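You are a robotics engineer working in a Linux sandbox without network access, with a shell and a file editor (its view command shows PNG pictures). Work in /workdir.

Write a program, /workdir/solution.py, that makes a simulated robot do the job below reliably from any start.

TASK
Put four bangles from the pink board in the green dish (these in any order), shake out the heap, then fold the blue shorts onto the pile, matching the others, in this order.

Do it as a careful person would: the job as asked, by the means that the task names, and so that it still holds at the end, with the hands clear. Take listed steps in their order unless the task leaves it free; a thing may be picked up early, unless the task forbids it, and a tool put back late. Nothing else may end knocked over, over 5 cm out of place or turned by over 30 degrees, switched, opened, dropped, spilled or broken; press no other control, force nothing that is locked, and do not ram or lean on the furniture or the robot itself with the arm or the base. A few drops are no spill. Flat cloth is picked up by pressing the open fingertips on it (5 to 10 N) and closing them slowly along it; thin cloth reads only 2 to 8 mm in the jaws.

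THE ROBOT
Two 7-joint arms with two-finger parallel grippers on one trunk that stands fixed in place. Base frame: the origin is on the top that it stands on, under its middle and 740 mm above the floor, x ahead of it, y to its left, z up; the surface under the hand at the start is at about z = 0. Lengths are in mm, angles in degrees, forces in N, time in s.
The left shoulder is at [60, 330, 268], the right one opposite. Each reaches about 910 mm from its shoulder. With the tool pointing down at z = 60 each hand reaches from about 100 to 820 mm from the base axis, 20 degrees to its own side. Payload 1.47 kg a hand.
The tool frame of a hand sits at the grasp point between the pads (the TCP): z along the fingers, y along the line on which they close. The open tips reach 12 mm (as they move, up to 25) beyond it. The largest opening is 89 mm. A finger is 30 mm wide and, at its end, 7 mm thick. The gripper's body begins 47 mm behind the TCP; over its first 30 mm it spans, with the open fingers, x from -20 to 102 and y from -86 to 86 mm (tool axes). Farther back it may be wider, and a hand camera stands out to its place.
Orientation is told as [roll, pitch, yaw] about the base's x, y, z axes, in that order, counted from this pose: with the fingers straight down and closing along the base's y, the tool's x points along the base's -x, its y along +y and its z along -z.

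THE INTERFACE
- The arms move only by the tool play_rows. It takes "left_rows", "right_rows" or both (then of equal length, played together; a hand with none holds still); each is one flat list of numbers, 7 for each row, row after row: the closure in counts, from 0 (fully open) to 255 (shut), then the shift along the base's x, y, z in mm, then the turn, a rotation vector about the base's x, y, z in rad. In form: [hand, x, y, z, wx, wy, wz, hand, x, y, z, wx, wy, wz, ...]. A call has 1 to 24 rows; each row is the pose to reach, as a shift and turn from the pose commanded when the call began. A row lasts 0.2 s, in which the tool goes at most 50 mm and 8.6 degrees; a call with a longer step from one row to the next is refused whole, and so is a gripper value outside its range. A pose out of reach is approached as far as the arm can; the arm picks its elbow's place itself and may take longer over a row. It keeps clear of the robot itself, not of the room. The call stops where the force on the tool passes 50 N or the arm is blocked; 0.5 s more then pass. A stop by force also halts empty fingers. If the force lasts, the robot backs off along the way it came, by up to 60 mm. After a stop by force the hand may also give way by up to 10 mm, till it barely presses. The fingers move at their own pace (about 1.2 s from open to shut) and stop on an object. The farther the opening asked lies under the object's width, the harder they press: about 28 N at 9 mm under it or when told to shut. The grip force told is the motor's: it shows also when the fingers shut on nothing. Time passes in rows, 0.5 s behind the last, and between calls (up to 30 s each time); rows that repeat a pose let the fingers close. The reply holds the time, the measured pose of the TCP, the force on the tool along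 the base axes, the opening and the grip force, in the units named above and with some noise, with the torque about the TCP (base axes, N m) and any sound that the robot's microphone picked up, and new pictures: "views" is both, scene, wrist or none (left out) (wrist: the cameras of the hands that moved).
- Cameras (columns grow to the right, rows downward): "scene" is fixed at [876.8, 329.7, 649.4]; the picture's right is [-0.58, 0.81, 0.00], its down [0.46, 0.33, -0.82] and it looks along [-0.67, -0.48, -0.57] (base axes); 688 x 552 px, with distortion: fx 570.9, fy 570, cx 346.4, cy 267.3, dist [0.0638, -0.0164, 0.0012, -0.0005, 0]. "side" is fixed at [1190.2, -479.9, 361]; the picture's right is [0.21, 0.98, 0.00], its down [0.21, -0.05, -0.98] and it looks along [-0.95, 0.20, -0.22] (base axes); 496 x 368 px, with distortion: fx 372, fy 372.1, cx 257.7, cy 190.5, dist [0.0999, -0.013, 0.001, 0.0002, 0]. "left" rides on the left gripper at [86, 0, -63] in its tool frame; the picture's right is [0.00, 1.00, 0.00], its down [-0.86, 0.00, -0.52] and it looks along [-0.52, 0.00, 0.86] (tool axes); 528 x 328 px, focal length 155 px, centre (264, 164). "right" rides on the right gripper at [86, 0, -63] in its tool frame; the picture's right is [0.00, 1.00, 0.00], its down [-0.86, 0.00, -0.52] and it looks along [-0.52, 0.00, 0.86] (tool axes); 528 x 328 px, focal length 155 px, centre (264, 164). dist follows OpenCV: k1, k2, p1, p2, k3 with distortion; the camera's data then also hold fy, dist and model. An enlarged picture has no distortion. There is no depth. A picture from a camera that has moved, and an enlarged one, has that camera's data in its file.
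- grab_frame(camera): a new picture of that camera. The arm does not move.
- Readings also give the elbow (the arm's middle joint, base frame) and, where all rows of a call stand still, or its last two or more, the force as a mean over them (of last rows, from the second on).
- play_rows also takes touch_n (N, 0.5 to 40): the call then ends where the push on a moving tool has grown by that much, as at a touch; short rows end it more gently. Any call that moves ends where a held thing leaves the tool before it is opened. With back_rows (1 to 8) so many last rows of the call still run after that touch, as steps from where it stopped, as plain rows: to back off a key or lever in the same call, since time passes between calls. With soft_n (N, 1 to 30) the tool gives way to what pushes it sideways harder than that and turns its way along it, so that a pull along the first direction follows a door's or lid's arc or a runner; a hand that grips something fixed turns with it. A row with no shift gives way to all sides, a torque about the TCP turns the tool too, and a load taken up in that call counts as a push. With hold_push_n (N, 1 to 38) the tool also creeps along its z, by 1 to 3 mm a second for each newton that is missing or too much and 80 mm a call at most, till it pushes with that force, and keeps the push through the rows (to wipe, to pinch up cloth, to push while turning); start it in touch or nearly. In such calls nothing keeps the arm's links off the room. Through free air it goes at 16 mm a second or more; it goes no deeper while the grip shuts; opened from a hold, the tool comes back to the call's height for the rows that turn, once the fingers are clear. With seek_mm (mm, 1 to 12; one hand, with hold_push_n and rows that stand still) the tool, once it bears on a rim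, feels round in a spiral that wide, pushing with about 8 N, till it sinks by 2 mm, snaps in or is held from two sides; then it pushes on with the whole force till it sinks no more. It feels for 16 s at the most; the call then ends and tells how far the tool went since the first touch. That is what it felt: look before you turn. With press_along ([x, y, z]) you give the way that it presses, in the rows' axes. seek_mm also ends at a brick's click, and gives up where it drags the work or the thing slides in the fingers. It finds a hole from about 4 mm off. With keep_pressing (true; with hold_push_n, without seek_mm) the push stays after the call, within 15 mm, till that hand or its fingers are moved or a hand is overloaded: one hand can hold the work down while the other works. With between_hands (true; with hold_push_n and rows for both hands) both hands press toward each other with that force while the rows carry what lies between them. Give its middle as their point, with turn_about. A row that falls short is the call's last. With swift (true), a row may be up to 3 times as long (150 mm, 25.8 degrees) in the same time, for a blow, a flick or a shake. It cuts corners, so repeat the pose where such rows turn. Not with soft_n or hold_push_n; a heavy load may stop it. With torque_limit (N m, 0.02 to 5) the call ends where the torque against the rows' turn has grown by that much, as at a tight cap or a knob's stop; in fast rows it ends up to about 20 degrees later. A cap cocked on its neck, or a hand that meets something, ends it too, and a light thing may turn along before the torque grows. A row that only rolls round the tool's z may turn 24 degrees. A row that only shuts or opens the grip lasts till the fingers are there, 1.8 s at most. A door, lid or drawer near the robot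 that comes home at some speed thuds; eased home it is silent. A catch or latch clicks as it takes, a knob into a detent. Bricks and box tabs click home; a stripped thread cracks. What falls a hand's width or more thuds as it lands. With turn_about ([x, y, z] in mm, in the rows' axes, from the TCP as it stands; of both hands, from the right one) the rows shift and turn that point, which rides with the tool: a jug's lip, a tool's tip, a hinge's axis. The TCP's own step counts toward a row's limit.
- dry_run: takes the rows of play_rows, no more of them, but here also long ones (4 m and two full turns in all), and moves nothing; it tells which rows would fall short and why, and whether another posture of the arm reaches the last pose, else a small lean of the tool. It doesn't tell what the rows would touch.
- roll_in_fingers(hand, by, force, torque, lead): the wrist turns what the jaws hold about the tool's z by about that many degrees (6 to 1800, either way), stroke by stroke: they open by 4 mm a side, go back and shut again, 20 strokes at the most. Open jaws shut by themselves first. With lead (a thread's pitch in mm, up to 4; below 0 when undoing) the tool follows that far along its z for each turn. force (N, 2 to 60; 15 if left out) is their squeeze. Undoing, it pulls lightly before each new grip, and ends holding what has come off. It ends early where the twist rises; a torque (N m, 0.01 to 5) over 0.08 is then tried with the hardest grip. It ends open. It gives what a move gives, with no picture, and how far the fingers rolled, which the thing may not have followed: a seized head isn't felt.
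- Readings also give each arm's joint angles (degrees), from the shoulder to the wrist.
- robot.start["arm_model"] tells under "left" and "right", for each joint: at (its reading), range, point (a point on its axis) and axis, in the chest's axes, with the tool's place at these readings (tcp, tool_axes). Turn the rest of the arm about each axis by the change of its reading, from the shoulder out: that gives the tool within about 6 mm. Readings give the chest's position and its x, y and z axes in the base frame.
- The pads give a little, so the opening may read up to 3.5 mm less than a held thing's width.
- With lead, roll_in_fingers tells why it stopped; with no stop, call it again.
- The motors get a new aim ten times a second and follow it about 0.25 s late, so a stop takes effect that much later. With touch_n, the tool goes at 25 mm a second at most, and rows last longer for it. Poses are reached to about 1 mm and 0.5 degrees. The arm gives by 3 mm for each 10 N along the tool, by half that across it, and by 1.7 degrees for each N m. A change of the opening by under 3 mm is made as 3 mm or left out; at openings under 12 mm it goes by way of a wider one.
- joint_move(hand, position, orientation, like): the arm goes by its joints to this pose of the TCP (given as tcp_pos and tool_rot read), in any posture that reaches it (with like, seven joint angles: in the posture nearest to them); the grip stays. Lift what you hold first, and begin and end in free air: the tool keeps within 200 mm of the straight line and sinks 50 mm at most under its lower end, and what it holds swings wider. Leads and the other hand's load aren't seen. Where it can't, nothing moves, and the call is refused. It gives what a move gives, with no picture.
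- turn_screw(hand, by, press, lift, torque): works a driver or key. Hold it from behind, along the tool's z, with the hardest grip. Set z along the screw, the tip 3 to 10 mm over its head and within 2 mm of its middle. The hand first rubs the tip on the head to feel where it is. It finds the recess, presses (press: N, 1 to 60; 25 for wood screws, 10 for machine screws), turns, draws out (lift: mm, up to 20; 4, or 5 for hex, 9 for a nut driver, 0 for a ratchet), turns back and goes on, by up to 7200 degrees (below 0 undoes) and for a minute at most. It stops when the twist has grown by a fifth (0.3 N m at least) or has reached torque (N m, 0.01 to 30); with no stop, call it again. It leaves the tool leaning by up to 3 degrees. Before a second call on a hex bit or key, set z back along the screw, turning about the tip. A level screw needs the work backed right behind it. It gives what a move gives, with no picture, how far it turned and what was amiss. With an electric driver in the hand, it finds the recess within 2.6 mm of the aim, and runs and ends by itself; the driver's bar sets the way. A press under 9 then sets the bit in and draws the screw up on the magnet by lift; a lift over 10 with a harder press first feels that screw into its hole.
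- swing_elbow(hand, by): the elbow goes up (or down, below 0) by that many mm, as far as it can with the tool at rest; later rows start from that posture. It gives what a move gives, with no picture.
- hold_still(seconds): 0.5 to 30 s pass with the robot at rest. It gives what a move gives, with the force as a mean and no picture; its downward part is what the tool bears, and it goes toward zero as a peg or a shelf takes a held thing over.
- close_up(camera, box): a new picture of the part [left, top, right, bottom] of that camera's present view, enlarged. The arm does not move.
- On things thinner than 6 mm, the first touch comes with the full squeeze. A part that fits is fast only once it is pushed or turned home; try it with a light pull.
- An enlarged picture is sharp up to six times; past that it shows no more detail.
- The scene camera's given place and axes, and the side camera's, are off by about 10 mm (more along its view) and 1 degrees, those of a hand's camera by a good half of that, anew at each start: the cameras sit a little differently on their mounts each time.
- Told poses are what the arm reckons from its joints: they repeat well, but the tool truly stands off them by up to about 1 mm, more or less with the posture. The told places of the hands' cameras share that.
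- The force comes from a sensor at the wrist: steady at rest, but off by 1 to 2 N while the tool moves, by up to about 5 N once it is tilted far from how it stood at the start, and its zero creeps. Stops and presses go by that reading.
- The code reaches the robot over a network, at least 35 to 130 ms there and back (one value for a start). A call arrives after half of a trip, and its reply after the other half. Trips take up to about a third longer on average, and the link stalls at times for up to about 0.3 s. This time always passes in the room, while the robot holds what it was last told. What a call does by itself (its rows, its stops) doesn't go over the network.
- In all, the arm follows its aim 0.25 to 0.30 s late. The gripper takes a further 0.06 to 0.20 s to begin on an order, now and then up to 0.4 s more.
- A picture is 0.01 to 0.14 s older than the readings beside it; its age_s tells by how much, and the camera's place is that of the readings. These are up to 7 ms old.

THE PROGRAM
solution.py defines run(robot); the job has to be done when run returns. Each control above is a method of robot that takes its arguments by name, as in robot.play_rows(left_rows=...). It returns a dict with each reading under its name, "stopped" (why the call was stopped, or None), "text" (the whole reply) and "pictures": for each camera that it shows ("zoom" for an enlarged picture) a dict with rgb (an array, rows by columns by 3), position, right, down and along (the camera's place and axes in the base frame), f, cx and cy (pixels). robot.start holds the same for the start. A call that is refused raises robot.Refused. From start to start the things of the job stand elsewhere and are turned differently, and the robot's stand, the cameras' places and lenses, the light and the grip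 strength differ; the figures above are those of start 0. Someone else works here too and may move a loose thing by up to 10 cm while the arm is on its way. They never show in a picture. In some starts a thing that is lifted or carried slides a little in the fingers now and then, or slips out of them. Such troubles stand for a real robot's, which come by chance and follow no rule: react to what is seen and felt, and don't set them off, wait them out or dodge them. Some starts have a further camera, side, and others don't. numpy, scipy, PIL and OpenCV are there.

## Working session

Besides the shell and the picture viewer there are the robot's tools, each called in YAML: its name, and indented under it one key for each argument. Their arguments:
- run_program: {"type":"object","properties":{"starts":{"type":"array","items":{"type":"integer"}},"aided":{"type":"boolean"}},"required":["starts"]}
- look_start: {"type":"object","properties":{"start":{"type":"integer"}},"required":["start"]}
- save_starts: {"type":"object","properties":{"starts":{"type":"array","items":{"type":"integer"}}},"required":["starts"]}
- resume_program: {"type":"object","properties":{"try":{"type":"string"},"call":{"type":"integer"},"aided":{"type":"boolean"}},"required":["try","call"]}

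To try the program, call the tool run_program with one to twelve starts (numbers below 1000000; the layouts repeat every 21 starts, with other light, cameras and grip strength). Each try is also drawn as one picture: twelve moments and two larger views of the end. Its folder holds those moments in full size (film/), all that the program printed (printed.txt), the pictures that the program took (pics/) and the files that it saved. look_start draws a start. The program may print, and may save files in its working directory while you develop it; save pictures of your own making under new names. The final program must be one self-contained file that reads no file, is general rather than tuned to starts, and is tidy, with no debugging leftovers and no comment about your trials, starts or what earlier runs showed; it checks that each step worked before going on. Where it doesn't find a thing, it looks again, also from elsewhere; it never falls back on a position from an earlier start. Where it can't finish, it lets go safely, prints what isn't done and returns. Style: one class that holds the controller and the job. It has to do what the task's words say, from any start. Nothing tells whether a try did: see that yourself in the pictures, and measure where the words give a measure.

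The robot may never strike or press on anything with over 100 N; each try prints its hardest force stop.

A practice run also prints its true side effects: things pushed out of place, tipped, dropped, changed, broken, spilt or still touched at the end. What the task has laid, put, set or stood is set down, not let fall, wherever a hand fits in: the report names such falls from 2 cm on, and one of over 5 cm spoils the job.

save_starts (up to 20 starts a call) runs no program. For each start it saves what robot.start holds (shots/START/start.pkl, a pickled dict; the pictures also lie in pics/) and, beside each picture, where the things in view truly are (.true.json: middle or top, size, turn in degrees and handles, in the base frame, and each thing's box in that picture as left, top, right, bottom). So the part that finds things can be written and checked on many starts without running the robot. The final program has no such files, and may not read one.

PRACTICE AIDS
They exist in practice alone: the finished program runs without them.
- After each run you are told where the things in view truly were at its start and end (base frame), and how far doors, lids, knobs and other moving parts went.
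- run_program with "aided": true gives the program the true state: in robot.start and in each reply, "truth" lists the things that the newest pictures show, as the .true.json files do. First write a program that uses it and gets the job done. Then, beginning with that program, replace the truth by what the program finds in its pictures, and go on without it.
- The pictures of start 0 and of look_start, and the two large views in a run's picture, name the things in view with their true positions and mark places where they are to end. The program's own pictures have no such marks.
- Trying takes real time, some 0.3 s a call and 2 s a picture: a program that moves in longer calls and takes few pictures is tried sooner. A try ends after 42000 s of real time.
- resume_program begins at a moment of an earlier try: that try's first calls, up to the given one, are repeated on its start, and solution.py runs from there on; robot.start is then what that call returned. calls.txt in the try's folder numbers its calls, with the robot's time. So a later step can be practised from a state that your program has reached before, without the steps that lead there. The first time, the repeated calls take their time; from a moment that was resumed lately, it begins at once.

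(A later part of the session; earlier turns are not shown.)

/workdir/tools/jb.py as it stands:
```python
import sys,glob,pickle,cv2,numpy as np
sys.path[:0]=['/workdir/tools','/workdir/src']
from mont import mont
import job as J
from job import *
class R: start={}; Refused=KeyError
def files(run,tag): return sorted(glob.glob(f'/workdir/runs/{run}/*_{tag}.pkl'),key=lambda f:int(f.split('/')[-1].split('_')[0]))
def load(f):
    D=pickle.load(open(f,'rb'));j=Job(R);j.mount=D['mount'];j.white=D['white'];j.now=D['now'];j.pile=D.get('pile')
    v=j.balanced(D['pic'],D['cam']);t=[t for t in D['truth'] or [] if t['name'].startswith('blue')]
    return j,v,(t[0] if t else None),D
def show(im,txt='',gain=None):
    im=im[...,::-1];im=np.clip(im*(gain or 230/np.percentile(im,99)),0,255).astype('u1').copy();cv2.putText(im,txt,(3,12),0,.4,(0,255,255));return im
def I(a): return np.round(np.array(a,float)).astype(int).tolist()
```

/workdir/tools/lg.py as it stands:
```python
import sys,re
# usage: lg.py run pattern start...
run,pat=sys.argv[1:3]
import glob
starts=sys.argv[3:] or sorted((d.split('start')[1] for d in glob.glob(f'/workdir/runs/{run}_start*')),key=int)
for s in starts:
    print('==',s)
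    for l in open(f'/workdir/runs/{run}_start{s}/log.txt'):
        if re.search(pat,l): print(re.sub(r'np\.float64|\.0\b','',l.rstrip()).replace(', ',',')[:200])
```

run_program:
  starts: [1,3,8,2,5,7,14,18,4,10,17,19]
  aided: true

```text
start 1: the program ran to its end; ended at 229 s after 123 calls; force stops 0; side effects: none; picture: runs/051_start1/film.png
truly, at the start (base frame, mm): bangle middle [553.0, -103.0, 13.0], turned 87.0 degrees; keep dish top [471.0, 159.0, 10.0], turned 89.0 degrees; bangle middle [424.0, -61.0, 15.0], turned -91.0 degrees; bangle middle [507.0, 18.0, 15.0], turned -91.0 degrees; bangle middle [421.0, 22.0, 15.0], turned -91.0 degrees; blue denim shorts middle [241.0, -706.0, 33.0], its own corners (two of the hem, then the upper outer ends) [[173.0, -774.0, 1.0], [288.0, -748.0, 1.0], [290.0, -682.0, 3.0], [114.0, -652.0, 6.0]], the middle of its top edge [272.0, -606.0, 1.0], 24% lying open; folded cream shorts middle [232.0, 80.0, 34.0], turned 90.0 degrees; folded black shorts middle [242.0, 81.0, 15.0], turned 88.0 degrees; pink board middle [318.0, 71.0, 3.0], turned 89.0 degrees; green dish middle [471.0, 159.0, 19.0], turned 89.0 degrees
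truly, at the end (base frame, mm): bangle middle [553.0, -103.0, 13.0], turned 87.0 degrees; keep dish top [471.0, 159.0, 10.0], turned 89.0 degrees; bangle middle [424.0, -61.0, 15.0], turned -91.0 degrees; bangle middle [507.0, 18.0, 15.0], turned -91.0 degrees; bangle middle [421.0, 22.0, 15.0], turned -91.0 degrees; blue denim shorts middle [238.0, 55.0, 56.0], its own corners (two of the hem, then the upper outer ends) [[155.0, 193.0, 76.0], [182.0, 205.0, 47.0], [109.0, 114.0, 84.0], [92.0, 89.0, 67.0]], the middle of its top edge [109.0, -54.0, 67.0], 29% lying open; folded cream shorts middle [233.0, 80.0, 34.0], turned 90.0 degrees; folded black shorts middle [242.0, 81.0, 15.0], turned 88.0 degrees; yellow small plug middle [341.0, 395.0, 6.0], turned 90.0 degrees; yellow wide plug middle [340.0, 455.0, 6.0], turned 90.0 degrees; pink board middle [318.0, 71.0, 3.0], turned 89.0 degrees; yellow lead middle [459.0, 425.0, 2.0]; white small plug middle [339.0, 509.0, 6.0], turned 90.0 degrees; green dish middle [471.0, 159.0, 19.0], turned 89.0 degrees; white wide plug middle [340.0, 569.0, 6.0], turned 90.0 degrees
truly, parts that move: pink mailer left wall top turns from 90 (shut) to 0 (open) degrees: 0 at the start, 0 to 0 on the way, 0 at the end; pink mailer left inner wall turns from 90 (shut) to 0 (open) degrees: 0 at the start, 0 to 0 on the way, 0 at the end; pink mailer left outer wall turns from 90 (shut) to 0 (open) degrees: 0 at the start, 0 to 0 on the way, 0 at the end; pink mailer left front ear turns from 90 (shut) to 0 (open) degrees: -0 at the start, -0 to -0 on the way, -0 at the end; pink mailer right front ear turns from 90 (shut) to 0 (open) degrees: -0 at the start, -0 to -0 on the way, -0 at the end; pink mailer front wall turns from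 90 (shut) to 0 (open) degrees: 0 at the start, 0 to 0 on the way, 0 at the end

start 3: the program ran to its end; ended at 235 s after 132 calls; force stops 0; side effects: none; picture: runs/051_start3/film.png
truly, at the start (base frame, mm): bangle middle [527.0, -122.0, 15.0], turned 119.0 degrees; keep dish top [482.0, 121.0, 10.0], turned 87.0 degrees; bangle middle [543.0, -23.0, 15.0], turned 15.0 degrees; bangle middle [427.0, -14.0, 15.0], turned -93.0 degrees; bangle middle [426.0, -96.0, 15.0], turned -93.0 degrees; blue denim shorts middle [143.0, -727.0, 33.0], its own corners (two of the hem, then the upper outer ends) [[99.0, -812.0, 2.0], [201.0, -752.0, 1.0], [182.0, -689.0, 3.0], [5.0, -715.0, 6.0]], the middle of its top edge [142.0, -622.0, 1.0], 24% lying open; green dish middle [482.0, 121.0, 19.0], turned 87.0 degrees; pink board middle [326.0, 40.0, 3.0], turned 87.0 degrees; folded cream shorts middle [241.0, 52.0, 34.0], turned 88.0 degrees; folded black shorts middle [249.0, 50.0, 15.0], turned 85.0 degrees
truly, at the end (base frame, mm): bangle middle [527.0, -122.0, 15.0], turned 119.0 degrees; keep dish top [483.0, 121.0, 10.0], turned 87.0 degrees; bangle middle [543.0, -23.0, 15.0], turned 15.0 degrees; bangle middle [427.0, -14.0, 15.0], turned -93.0 degrees; bangle middle [426.0, -96.0, 15.0], turned -93.0 degrees; blue denim shorts middle [246.0, 32.0, 56.0], its own corners (two of the hem, then the upper outer ends) [[195.0, 199.0, 78.0], [203.0, 180.0, 45.0], [127.0, 96.0, 74.0], [88.0, 47.0, 69.0]], the middle of its top edge [119.0, -73.0, 73.0], 29% lying open; folded cream shorts middle [241.0, 52.0, 34.0], turned 88.0 degrees; folded black shorts middle [249.0, 50.0, 15.0], turned 85.0 degrees; yellow small plug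 middle [341.0, 395.0, 6.0], turned 90.0 degrees; yellow wide plug middle [340.0, 455.0, 6.0], turned 90.0 degrees; pink board middle [326.0, 40.0, 3.0], turned 87.0 degrees; yellow lead middle [459.0, 425.0, 2.0]; white small plug middle [339.0, 509.0, 6.0], turned 90.0 degrees; white wide plug middle [340.0, 569.0, 6.0], turned 90.0 degrees; green dish middle [483.0, 121.0, 19.0], turned 87.0 degrees

start 8: the program ran to its end; ended at 277 s after 142 calls; force stops 0; side effects: none; picture: runs/051_start8/film.png
truly, at the start (base frame, mm): bangle middle [426.0, -56.0, 15.0], turned -84.0 degrees; keep dish top [459.0, 86.0, 10.0], turned 96.0 degrees; bangle middle [517.0, -38.0, 15.0], turned -74.0 degrees; bangle middle [544.0, -143.0, 15.0], turned 36.0 degrees; bangle middle [395.0, -342.0, 9.0], turned -135.0 degrees; blue denim shorts middle [107.0, -794.0, 33.0], its own corners (two of the hem, then the upper outer ends) [[29.0, -850.0, 1.0], [147.0, -843.0, 1.0], [159.0, -777.0, 3.0], [-11.0, -721.0, 6.0]], the middle of its top edge [153.0, -700.0, 1.0], 24% lying open; folded cream shorts middle [232.0, -22.0, 34.0], turned 98.0 degrees; folded black shorts middle [240.0, -19.0, 15.0], turned 95.0 degrees; pink board middle [318.0, -20.0, 3.0], turned 96.0 degrees; green dish middle [459.0, 86.0, 19.0], turned 96.0 degrees
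truly, at the end (base frame, mm): bangle middle [426.0, -56.0, 15.0], turned -84.0 degrees; keep dish top [459.0, 86.0, 10.0], turned 96.0 degrees; bangle middle [517.0, -38.0, 15.0], turned -74.0 degrees; bangle middle [544.0, -143.0, 15.0], turned 36.0 degrees; bangle middle [386.0, -347.0, 9.0], turned -137.0 degrees; blue denim shorts middle [241.0, -40.0, 56.0], its own corners (two of the hem, then the upper outer ends) [[148.0, 91.0, 74.0], [162.0, 93.0, 45.0], [116.0, 11.0, 84.0], [93.0, -31.0, 53.0]], the middle of its top edge [118.0, -164.0, 67.0], 29% lying open; folded cream shorts middle [232.0, -22.0, 34.0], turned 97.0 degrees; folded black shorts middle [240.0, -19.0, 15.0], turned 95.0 degrees; yellow wide plug middle [340.0, 355.0, 6.0], turned 90.0 degrees; yellow small plug middle [341.0, 295.0, 6.0], turned 90.0 degrees; white small plug middle [339.0, 409.0, 6.0], turned 90.0 degrees; white wide plug middle [340.0, 469.0, 6.0], turned 90.0 degrees; yellow lead middle [459.0, 325.0, 2.0]; pink board middle [318.0, -20.0, 3.0], turned 96.0 degrees; white lead middle [460.0, 439.0, 2.0]

start 2: the program ran to its end; ended at 329 s after 158 calls; force stops 0; side effects: none; picture: runs/051_start2/film.png
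truly, at the start (base frame, mm): bangle middle [571.0, -136.0, 15.0], turned -28.0 degrees; keep dish top [486.0, -1.0, 10.0], turned 91.0 degrees; bangle middle [531.0, -223.0, 15.0], turned -89.0 degrees; bangle middle [472.0, -364.0, 9.0], turned -30.0 degrees; bangle middle [439.0, -139.0, 15.0], turned -89.0 degrees; blue denim shorts middle [248.0, -807.0, 33.0], its own corners (two of the hem, then the upper outer ends) [[186.0, -879.0, 1.0], [300.0, -845.0, 1.0], [296.0, -778.0, 3.0], [117.0, -763.0, 6.0]], the middle of its top edge [272.0, -704.0, 1.0], 24% lying open; green dish middle [486.0, -1.0, 19.0], turned 91.0 degrees; pink board middle [335.0, -92.0, 3.0], turned 91.0 degrees; folded cream shorts middle [249.0, -86.0, 34.0], turned 92.0 degrees; folded black shorts middle [259.0, -83.0, 15.0], turned 89.0 degrees
truly, at the end (base frame, mm): bangle middle [544.0, -111.0, 15.0], turned -65.0 degrees; keep dish top [486.0, -1.0, 10.0], turned 91.0 degrees; bangle middle [532.0, -224.0, 15.0], turned -89.0 degrees; bangle middle [453.0, -323.0, 9.0], turned -36.0 degrees; bangle middle [440.0, -140.0, 15.0], turned -89.0 degrees; blue denim shorts middle [235.0, -135.0, 59.0], its own corners (two of the hem, then the upper outer ends) [[111.0, -51.0, 50.0], [170.0, 29.0, 54.0], [104.0, -78.0, 78.0], [85.0, -169.0, 39.0]], the middle of its top edge [133.0, -252.0, 70.0], 31% lying open; folded cream shorts middle [250.0, -87.0, 34.0], turned 92.0 degrees; folded black shorts middle [259.0, -83.0, 15.0], turned 89.0 degrees; yellow wide plug middle [340.0, 355.0, 6.0], turned 90.0 degrees; yellow small plug middle [341.0, 295.0, 6.0], turned 90.0 degrees; white small plug middle [339.0, 409.0, 6.0], turned 90.0 degrees; pink board middle [335.0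, -93.0, 3.0], turned 91.0 degrees; white wide plug middle [340.0, 469.0, 6.0], turned 90.0 degrees; yellow lead middle [459.0, 325.0, 2.0]; white lead middle [460.0, 439.0, 2.0]
truly, parts that move: pink mailer left front ear turns from 90 (shut) to 0 (open) degrees: -0 at the start, -0 to -0 on the way, -0 at the end; pink mailer front wall turns from 90 (shut) to 0 (open) degrees: 0 at the start, 0 to 0 on the way, 0 at the end; pink mailer right front ear turns from 90 (shut) to 0 (open) degrees: -0 at the start, -0 to -0 on the way, -0 at the end

start 5: the program ran to its end; ended at 271 s after 144 calls; force stops 0; side effects: none; picture: runs/051_start5/film.png
truly, at the start (base frame, mm): bangle middle [516.0, 38.0, 15.0], turned -89.0 degrees; keep dish top [477.0, 178.0, 10.0], turned 91.0 degrees; bangle middle [522.0, -45.0, 15.0], turned -89.0 degrees; bangle middle [401.0, -269.0, 9.0], turned 169.0 degrees; bangle middle [430.0, 39.0, 15.0], turned -89.0 degrees; blue denim shorts middle [173.0, -789.0, 27.0], its own corners (two of the hem, then the upper outer ends) [[86.0, -826.0, -1.0], [205.0, -830.0, -14.0], [229.0, -781.0, 3.0], [72.0, -692.0, 6.0]], the middle of its top edge [237.0, -703.0, 1.0], 23% lying open; folded cream shorts middle [240.0, 92.0, 34.0], turned 92.0 degrees; pink board middle [326.0, 86.0, 3.0], turned 91.0 degrees; folded black shorts middle [249.0, 95.0, 15.0], turned 89.0 degrees; green dish middle [477.0, 178.0, 19.0], turned 91.0 degrees
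truly, at the end (base frame, mm): bangle middle [516.0, 38.0, 15.0], turned -89.0 degrees; keep dish top [477.0, 178.0, 10.0], turned 91.0 degrees; bangle middle [522.0, -45.0, 15.0], turned -89.0 degrees; bangle middle [403.0, -272.0, 9.0], turned 168.0 degrees; bangle middle [430.0, 39.0, 15.0], turned -89.0 degrees; blue denim shorts middle [240.0, 66.0, 56.0], its own corners (two of the hem, then the upper outer ends) [[150.0, 208.0, 67.0], [182.0, 196.0, 47.0], [116.0, 116.0, 86.0], [98.0, 93.0, 51.0]], the middle of its top edge [112.0, -56.0, 68.0], 29% lying open; folded cream shorts middle [240.0, 92.0, 34.0], turned 92.0 degrees; folded black shorts middle [249.0, 95.0, 15.0], turned 89.0 degrees; yellow small plug middle [341.0, 395.0, 6.0], turned 90.0 degrees; yellow wide plug middle [340.0, 455.0, 6.0], turned 90.0 degrees; pink board middle [326.0, 86.0, 3.0], turned 91.0 degrees; yellow lead middle [459.0, 425.0, 2.0]; white small plug middle [339.0, 509.0, 6.0], turned 90.0 degrees; green dish middle [477.0, 178.0, 19.0], turned 91.0 degrees; white wide plug middle [340.0, 569.0, 6.0], turned 90.0 degrees
truly, parts that move: pink mailer left wall top turns from 90 (shut) to 0 (open) degrees: 0 at the start, 0 to 0 on the way, 0 at the end; pink mailer left inner wall turns from 90 (shut) to 0 (open) degrees: 0 at the start, 0 to 0 on the way, 0 at the end; pink mailer left outer wall turns from 90 (shut) to 0 (open) degrees: 0 at the start, 0 to 0 on the way, 0 at the end; pink mailer left front ear turns from 90 (shut) to 0 (open) degrees: -0 at the start, -0 to -0 on the way, -0 at the end; pink mailer front wall turns from 90 (shut) to 0 (open) degrees: 0 at the start, 0 to 0 on the way, 0 at the end; pink mailer right front ear turns from 90 (shut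) to 0 (open) degrees: -0 at the start, -0 to -0 on the way, -0 at the end

start 7: the program ran to its end; ended at 218 s after 124 calls; force stops 0; side effects: none; picture: runs/051_start7/film.png
truly, at the start (base frame, mm): bangle middle [428.0, -74.0, 15.0], turned -92.0 degrees; keep dish top [480.0, 144.0, 10.0], turned 88.0 degrees; bangle middle [536.0, -79.0, 15.0], turned 91.0 degrees; bangle middle [427.0, 8.0, 15.0], turned -92.0 degrees; bangle middle [526.0, 16.0, 15.0], turned -70.0 degrees; blue denim shorts middle [166.0, -776.0, 30.0], its own corners (two of the hem, then the upper outer ends) [[79.0, -813.0, 2.0], [196.0, -830.0, -5.0], [221.0, -770.0, 3.0], [67.0, -679.0, 6.0]], the middle of its top edge [232.0, -693.0, 1.0], 24% lying open; green dish middle [480.0, 144.0, 19.0], turned 88.0 degrees; pink board middle [325.0, 60.0, 3.0], turned 88.0 degrees; folded cream shorts middle [240.0, 70.0, 34.0], turned 89.0 degrees; folded black shorts middle [249.0, 70.0, 15.0], turned 87.0 degrees
truly, at the end (base frame, mm): bangle middle [428.0, -74.0, 15.0], turned -92.0 degrees; keep dish top [480.0, 144.0, 10.0], turned 88.0 degrees; bangle middle [536.0, -79.0, 15.0], turned 91.0 degrees; bangle middle [427.0, 8.0, 15.0], turned -92.0 degrees; bangle middle [526.0, 16.0, 15.0], turned -70.0 degrees; blue denim shorts middle [245.0, 46.0, 56.0], its own corners (two of the hem, then the upper outer ends) [[164.0, 199.0, 66.0], [180.0, 218.0, 43.0], [123.0, 99.0, 93.0], [106.0, 95.0, 58.0]], the middle of its top edge [111.0, -72.0, 67.0], 29% lying open; folded cream shorts middle [240.0, 70.0, 34.0], turned 89.0 degrees; folded black shorts middle [249.0, 70.0, 15.0], turned 87.0 degrees; yellow small plug middle [341.0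, 395.0, 6.0], turned 90.0 degrees; yellow wide plug middle [340.0, 455.0, 6.0], turned 90.0 degrees; pink board middle [325.0, 60.0, 3.0], turned 88.0 degrees; yellow lead middle [459.0, 425.0, 2.0]; white small plug middle [339.0, 509.0, 6.0], turned 90.0 degrees; green dish middle [480.0, 144.0, 19.0], turned 88.0 degrees; white wide plug middle [340.0, 569.0, 6.0], turned 90.0 degrees
truly, parts that move: pink mailer left front ear turns from 90 (shut) to 0 (open) degrees: -0 at the start, -0 to -0 on the way, -0 at the end; pink mailer front wall turns from 90 (shut) to 0 (open) degrees: 0 at the start, 0 to 0 on the way, 0 at the end; pink mailer right front ear turns from 90 (shut) to 0 (open) degrees: -0 at the start, -0 to -0 on the way, -0 at the end

start 14: the program ran to its end; ended at 258 s after 140 calls; force stops 0; side effects: none; picture: runs/051_start14/film.png
truly, at the start (base frame, mm): bangle middle [415.0, -108.0, 15.0], turned -94.0 degrees; keep dish top [472.0, 26.0, 10.0], turned 86.0 degrees; bangle middle [448.0, -338.0, 9.0], turned -88.0 degrees; bangle middle [544.0, -106.0, 15.0], turned 93.0 degrees; bangle middle [542.0, -221.0, 14.0], turned 32.0 degrees; blue denim shorts middle [122.0, -752.0, 33.0], its own corners (two of the hem, then the upper outer ends) [[52.0, -817.0, 1.0], [168.0, -797.0, 1.0], [173.0, -730.0, 3.0], [-2.0, -693.0, 6.0]], the middle of its top edge [158.0, -654.0, 1.0], 24% lying open; folded cream shorts middle [230.0, -41.0, 34.0], turned 87.0 degrees; folded black shorts middle [238.0, -43.0, 15.0], turned 85.0 degrees; pink board middle [315.0, -54.0, 3.0], turned 86.0 degrees; green dish middle [472.0, 26.0, 19.0], turned 86.0 degrees
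truly, at the end (base frame, mm): bangle middle [415.0, -108.0, 15.0], turned -94.0 degrees; keep dish top [472.0, 26.0, 10.0], turned 86.0 degrees; bangle middle [441.0, -364.0, 9.0], turned -71.0 degrees; bangle middle [544.0, -106.0, 15.0], turned 93.0 degrees; bangle middle [538.0, -216.0, 15.0], turned 18.0 degrees; blue denim shorts middle [242.0, -61.0, 55.0], its own corners (two of the hem, then the upper outer ends) [[182.0, 82.0, 65.0], [210.0, 86.0, 45.0], [114.0, 16.0, 74.0], [83.0, -31.0, 46.0]], the middle of its top edge [91.0, -161.0, 67.0], 31% lying open; folded cream shorts middle [230.0, -41.0, 34.0], turned 87.0 degrees; folded black shorts middle [237.0, -43.0, 15.0], turned 85.0 degrees; yellow wide plug middle [340.0, 355.0, 6.0], turned 90.0 degrees; yellow small plug middle [341.0, 295.0, 6.0], turned 90.0 degrees; white small plug middle [339.0, 409.0, 6.0], turned 90.0 degrees; white wide plug middle [340.0, 469.0, 6.0], turned 90.0 degrees; yellow lead middle [459.0, 325.0, 2.0]; pink board middle [315.0, -54.0, 3.0], turned 86.0 degrees; white lead middle [460.0, 439.0, 2.0]; wiring chart middle [96.0, 620.0, 172.0], turned 89.0 degrees
truly, parts that move: pink mailer left front ear turns from 90 (shut) to 0 (open) degrees: -0 at the start, -0 to -0 on the way, -0 at the end; pink mailer front wall turns from 90 (shut) to 0 (open) degrees: 0 at the start, 0 to 0 on the way, 0 at the end; pink mailer right front ear turns from 90 (shut) to 0 (open) degrees: -0 at the start, -0 to -0 on the way, -0 at the end

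start 18: the program ran to its end; ended at 220 s after 127 calls; force stops 0; side effects: none; picture: runs/051_start18/film.png
truly, at the start (base frame, mm): bangle middle [539.0, -202.0, 15.0], turned -90.0 degrees; keep dish top [497.0, 21.0, 10.0], turned 90.0 degrees; bangle middle [534.0, -119.0, 15.0], turned -90.0 degrees; bangle middle [443.0, -331.0, 9.0], turned 77.0 degrees; bangle middle [448.0, -116.0, 15.0], turned -90.0 degrees; blue denim shorts middle [151.0, -845.0, 33.0], its own corners (two of the hem, then the upper outer ends) [[59.0, -872.0, 1.0], [173.0, -905.0, 1.0], [206.0, -847.0, 3.0], [65.0, -737.0, 6.0]], the middle of its top edge [227.0, -772.0, 1.0], 24% lying open; folded cream shorts middle [259.0, -59.0, 34.0], turned 91.0 degrees; folded black shorts middle [269.0, -58.0, 15.0], turned 88.0 degrees; pink board middle [345.0, -67.0, 3.0], turned 90.0 degrees; green dish middle [497.0, 21.0, 19.0], turned 90.0 degrees
truly, at the end (base frame, mm): bangle middle [539.0, -202.0, 15.0], turned -90.0 degrees; keep dish top [497.0, 21.0, 10.0], turned 90.0 degrees; bangle middle [534.0, -119.0, 15.0], turned -90.0 degrees; bangle middle [421.0, -377.0, 9.0], turned 116.0 degrees; bangle middle [448.0, -116.0, 15.0], turned -90.0 degrees; blue denim shorts middle [269.0, -77.0, 56.0], its own corners (two of the hem, then the upper outer ends) [[210.0, 84.0, 69.0], [225.0, 60.0, 45.0], [149.0, -16.0, 85.0], [120.0, -50.0, 55.0]], the middle of its top edge [130.0, -189.0, 64.0], 29% lying open; folded cream shorts middle [259.0, -60.0, 34.0], turned 91.0 degrees; folded black shorts middle [269.0, -58.0, 15.0], turned 88.0 degrees; yellow wide plug middle [340.0, 355.0, 6.0], turned 90.0 degrees; yellow small plug middle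 [341.0, 295.0, 6.0], turned 90.0 degrees; white small plug middle [339.0, 409.0, 6.0], turned 90.0 degrees; white wide plug middle [340.0, 469.0, 6.0], turned 90.0 degrees; yellow lead middle [459.0, 325.0, 2.0]; pink board middle [345.0, -67.0, 3.0], turned 90.0 degrees; white lead middle [460.0, 439.0, 2.0]
truly, parts that move: pink mailer left front ear turns from 90 (shut) to 0 (open) degrees: -0 at the start, -0 to -0 on the way, -0 at the end; pink mailer front wall turns from 90 (shut) to 0 (open) degrees: 0 at the start, 0 to 0 on the way, 0 at the end; pink mailer right front ear turns from 90 (shut) to 0 (open) degrees: -0 at the start, -0 to -0 on the way, -0 at the end

start 4: the program ran to its end; ended at 224 s after 126 calls; force stops 0; side effects: none; picture: runs/051_start4/film.png
truly, at the start (base frame, mm): bangle middle [429.0, -249.0, 9.0], turned 140.0 degrees; keep dish top [464.0, 177.0, 10.0], turned 94.0 degrees; bangle middle [521.0, -43.0, 15.0], turned -86.0 degrees; bangle middle [425.0, 36.0, 15.0], turned -86.0 degrees; bangle middle [547.0, 45.0, 15.0], turned -112.0 degrees; blue denim shorts middle [115.0, -661.0, 33.0], its own corners (two of the hem, then the upper outer ends) [[43.0, -723.0, 1.0], [160.0, -706.0, 1.0], [166.0, -640.0, 3.0], [-8.0, -598.0, 6.0]], the middle of its top edge [153.0, -563.0, 1.0], 24% lying open; folded cream shorts middle [232.0, 79.0, 34.0], turned 95.0 degrees; folded black shorts middle [241.0, 85.0, 15.0], turned 92.0 degrees; pink board middle [318.0, 77.0, 3.0], turned 94.0 degrees; green dish middle [464.0, 177.0, 19.0], turned 94.0 degrees
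truly, at the end (base frame, mm): bangle middle [406.0, -233.0, 9.0], turned 135.0 degrees; keep dish top [464.0, 177.0, 10.0], turned 94.0 degrees; bangle middle [521.0, -43.0, 15.0], turned -86.0 degrees; bangle middle [425.0, 36.0, 15.0], turned -86.0 degrees; bangle middle [547.0, 45.0, 15.0], turned -112.0 degrees; blue denim shorts middle [248.0, 57.0, 57.0], its own corners (two of the hem, then the upper outer ends) [[159.0, 187.0, 65.0], [191.0, 189.0, 45.0], [114.0, 114.0, 69.0], [89.0, 58.0, 60.0]], the middle of its top edge [132.0, -64.0, 67.0], 29% lying open; folded cream shorts middle [232.0, 80.0, 34.0], turned 95.0 degrees; folded black shorts middle [241.0, 85.0, 15.0], turned 92.0 degrees; yellow small plug middle [341.0, 395.0, 6.0], turned 90.0 degrees; yellow wide plug middle [340.0, 455.0, 6.0], turned 90.0 degrees; pink board middle [318.0, 77.0, 3.0], turned 94.0 degrees; yellow lead middle [459.0, 425.0, 2.0]; white small plug middle [339.0, 509.0, 6.0], turned 90.0 degrees; green dish middle [464.0, 177.0, 19.0], turned 94.0 degrees; white wide plug middle [340.0, 569.0, 6.0], turned 90.0 degrees
truly, parts that move: pink mailer left wall top turns from 90 (shut) to 0 (open) degrees: 0 at the start, 0 to 0 on the way, 0 at the end; pink mailer left inner wall turns from 90 (shut) to 0 (open) degrees: 0 at the start, 0 to 0 on the way, 0 at the end; pink mailer left outer wall turns from 90 (shut) to 0 (open) degrees: 0 at the start, 0 to 0 on the way, 0 at the end; pink mailer left front ear turns from 90 (shut) to 0 (open) degrees: -0 at the start, -0 to -0 on the way, -0 at the end; pink mailer right front ear turns from 90 (shut) to 0 (open) degrees: -0 at the start, -0 to -0 on the way, -0 at the end; pink mailer front wall turns from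 90 (shut) to 0 (open) degrees: 0 at the start, 0 to 0 on the way, 0 at the end

start 10: the program ran to its end; ended at 222 s after 126 calls; force stops 0; side effects: none; picture: runs/051_start10/film.png
truly, at the start (base frame, mm): bangle middle [412.0, -311.0, 9.0], turned -72.0 degrees; keep dish top [497.0, 123.0, 10.0], turned 89.0 degrees; bangle middle [447.0, -14.0, 15.0], turned -91.0 degrees; bangle middle [537.0, -101.0, 15.0], turned -91.0 degrees; bangle middle [546.0, -4.0, 15.0], turned 18.0 degrees; blue denim shorts middle [196.0, -817.0, 30.0], its own corners (two of the hem, then the upper outer ends) [[136.0, -885.0, -12.0], [248.0, -853.0, 1.0], [243.0, -786.0, 3.0], [64.0, -775.0, 6.0]], the middle of its top edge [218.0, -713.0, 1.0], 24% lying open; folded cream shorts middle [258.0, 44.0, 34.0], turned 90.0 degrees; folded black shorts middle [268.0, 45.0, 15.0], turned 88.0 degrees; pink board middle [344.0, 35.0, 3.0], turned 89.0 degrees; green dish middle [497.0, 123.0, 19.0], turned 89.0 degrees
truly, at the end (base frame, mm): bangle middle [404.0, -276.0, 9.0], turned -72.0 degrees; keep dish top [497.0, 123.0, 10.0], turned 89.0 degrees; bangle middle [447.0, -14.0, 15.0], turned -91.0 degrees; bangle middle [537.0, -101.0, 15.0], turned -91.0 degrees; bangle middle [546.0, -4.0, 15.0], turned 18.0 degrees; blue denim shorts middle [261.0, 24.0, 55.0], its own corners (two of the hem, then the upper outer ends) [[165.0, 169.0, 63.0], [205.0, 158.0, 45.0], [140.0, 81.0, 80.0], [123.0, 65.0, 54.0]], the middle of its top edge [128.0, -93.0, 68.0], 29% lying open; folded cream shorts middle [259.0, 44.0, 34.0], turned 90.0 degrees; folded black shorts middle [268.0, 45.0, 15.0], turned 88.0 degrees; yellow small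 plug middle [341.0, 345.0, 6.0], turned 90.0 degrees; yellow wide plug middle [340.0, 405.0, 6.0], turned 90.0 degrees; white small plug middle [339.0, 459.0, 6.0], turned 90.0 degrees; pink board middle [344.0, 36.0, 3.0], turned 89.0 degrees; yellow lead middle [459.0, 375.0, 2.0]; white wide plug middle [340.0, 519.0, 6.0], turned 90.0 degrees; white lead middle [460.0, 489.0, 2.0]

start 17: the program ran to its end; ended at 216 s after 122 calls; force stops 0; side effects: none; picture: runs/051_start17/film.png
truly, at the start (base frame, mm): bangle middle [439.0, -127.0, 15.0], turned -89.0 degrees; keep dish top [479.0, 94.0, 10.0], turned 91.0 degrees; bangle middle [527.0, -128.0, 15.0], turned -89.0 degrees; bangle middle [520.0, -45.0, 15.0], turned -89.0 degrees; bangle middle [434.0, -45.0, 15.0], turned -89.0 degrees; blue denim shorts middle [236.0, -782.0, 33.0], its own corners (two of the hem, then the upper outer ends) [[180.0, -860.0, 2.0], [290.0, -816.0, 1.0], [281.0, -750.0, 3.0], [102.0, -750.0, 6.0]], the middle of its top edge [251.0, -678.0, 1.0], 24% lying open; green dish middle [479.0, 94.0, 19.0], turned 91.0 degrees; pink board middle [329.0, 1.0, 3.0], turned 91.0 degrees; folded cream shorts middle [243.0, 6.0, 34.0], turned 93.0 degrees; folded black shorts middle [252.0, 10.0, 15.0], turned 90.0 degrees
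truly, at the end (base frame, mm): bangle middle [439.0, -127.0, 15.0], turned -89.0 degrees; keep dish top [479.0, 94.0, 10.0], turned 91.0 degrees; bangle middle [527.0, -128.0, 15.0], turned -89.0 degrees; bangle middle [520.0, -45.0, 15.0], turned -89.0 degrees; bangle middle [434.0, -45.0, 15.0], turned -89.0 degrees; blue denim shorts middle [251.0, -12.0, 56.0], its own corners (two of the hem, then the upper outer ends) [[188.0, 141.0, 76.0], [207.0, 133.0, 45.0], [115.0, 49.0, 69.0], [96.0, -1.0, 51.0]], the middle of its top edge [119.0, -130.0, 69.0], 30% lying open; folded cream shorts middle [243.0, 6.0, 34.0], turned 93.0 degrees; folded black shorts middle [252.0, 10.0, 15.0], turned 90.0 degrees; yellow small plug middle [341.0, 345.0, 6.0], turned 90.0 degrees; yellow wide plug middle [340.0, 405.0, 6.0], turned 90.0 degrees; white small plug middle [339.0, 459.0, 6.0], turned 90.0 degrees; pink board middle [329.0, 1.0, 3.0], turned 91.0 degrees; yellow lead middle [459.0, 375.0, 2.0]; white wide plug middle [340.0, 519.0, 6.0], turned 90.0 degrees; white lead middle [460.0, 489.0, 2.0]
truly, parts that move: pink mailer left outer wall turns from 90 (shut) to 0 (open) degrees: 0 at the start, 0 to 0 on the way, 0 at the end; pink mailer left wall top turns from 90 (shut) to 0 (open) degrees: 0 at the start, 0 to 0 on the way, 0 at the end; pink mailer left inner wall turns from 90 (shut) to 0 (open) degrees: 0 at the start, 0 to 0 on the way, 0 at the end; pink mailer left front ear turns from 90 (shut) to 0 (open) degrees: -0 at the start, -0 to -0 on the way, -0 at the end; pink mailer front wall turns from 90 (shut) to 0 (open) degrees: 0 at the start, 0 to 0 on the way, 0 at the end; pink mailer right front ear turns from 90 (shut) to 0 (open) degrees: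 -0 at the start, -0 to -0 on the way, -0 at the end

start 19: the program ran to its end; ended at 221 s after 124 calls; force stops 0; side effects: none; picture: runs/051_start19/film.png
truly, at the start (base frame, mm): bangle middle [524.0, -32.0, 15.0], turned -90.0 degrees; keep dish top [486.0, 108.0, 10.0], turned 90.0 degrees; bangle middle [399.0, -304.0, 9.0], turned 61.0 degrees; bangle middle [528.0, -115.0, 15.0], turned -90.0 degrees; bangle middle [438.0, -30.0, 15.0], turned -90.0 degrees; blue denim shorts middle [224.0, -784.0, 33.0], its own corners (two of the hem, then the upper outer ends) [[132.0, -810.0, 1.0], [245.0, -844.0, 1.0], [279.0, -787.0, 3.0], [140.0, -675.0, 6.0]], the middle of its top edge [300.0, -712.0, 1.0], 24% lying open; folded cream shorts middle [248.0, 26.0, 34.0], turned 91.0 degrees; pink board middle [334.0, 19.0, 3.0], turned 90.0 degrees; folded black shorts middle [258.0, 28.0, 15.0], turned 88.0 degrees; green dish middle [486.0, 108.0, 19.0], turned 90.0 degrees
truly, at the end (base frame, mm): bangle middle [524.0, -32.0, 15.0], turned -90.0 degrees; keep dish top [486.0, 108.0, 10.0], turned 90.0 degrees; bangle middle [386.0, -325.0, 9.0], turned 53.0 degrees; bangle middle [528.0, -115.0, 15.0], turned -90.0 degrees; bangle middle [438.0, -30.0, 15.0], turned -90.0 degrees; blue denim shorts middle [222.0, -28.0, 56.0], its own corners (two of the hem, then the upper outer ends) [[168.0, -22.0, 44.0], [174.0, 123.0, 45.0], [125.0, 52.0, 98.0], [74.0, -59.0, 38.0]], the middle of its top edge [116.0, -116.0, 78.0], 33% lying open; folded cream shorts middle [248.0, 26.0, 34.0], turned 91.0 degrees; folded black shorts middle [258.0, 28.0, 15.0], turned 88.0 degrees; yellow small plug middle [341.0, 345.0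, 6.0], turned 90.0 degrees; yellow wide plug middle [340.0, 405.0, 6.0], turned 90.0 degrees; white small plug middle [339.0, 459.0, 6.0], turned 90.0 degrees; pink board middle [334.0, 19.0, 3.0], turned 90.0 degrees; yellow lead middle [459.0, 375.0, 2.0]; white wide plug middle [340.0, 519.0, 6.0], turned 90.0 degrees; white lead middle [460.0, 489.0, 2.0]
```

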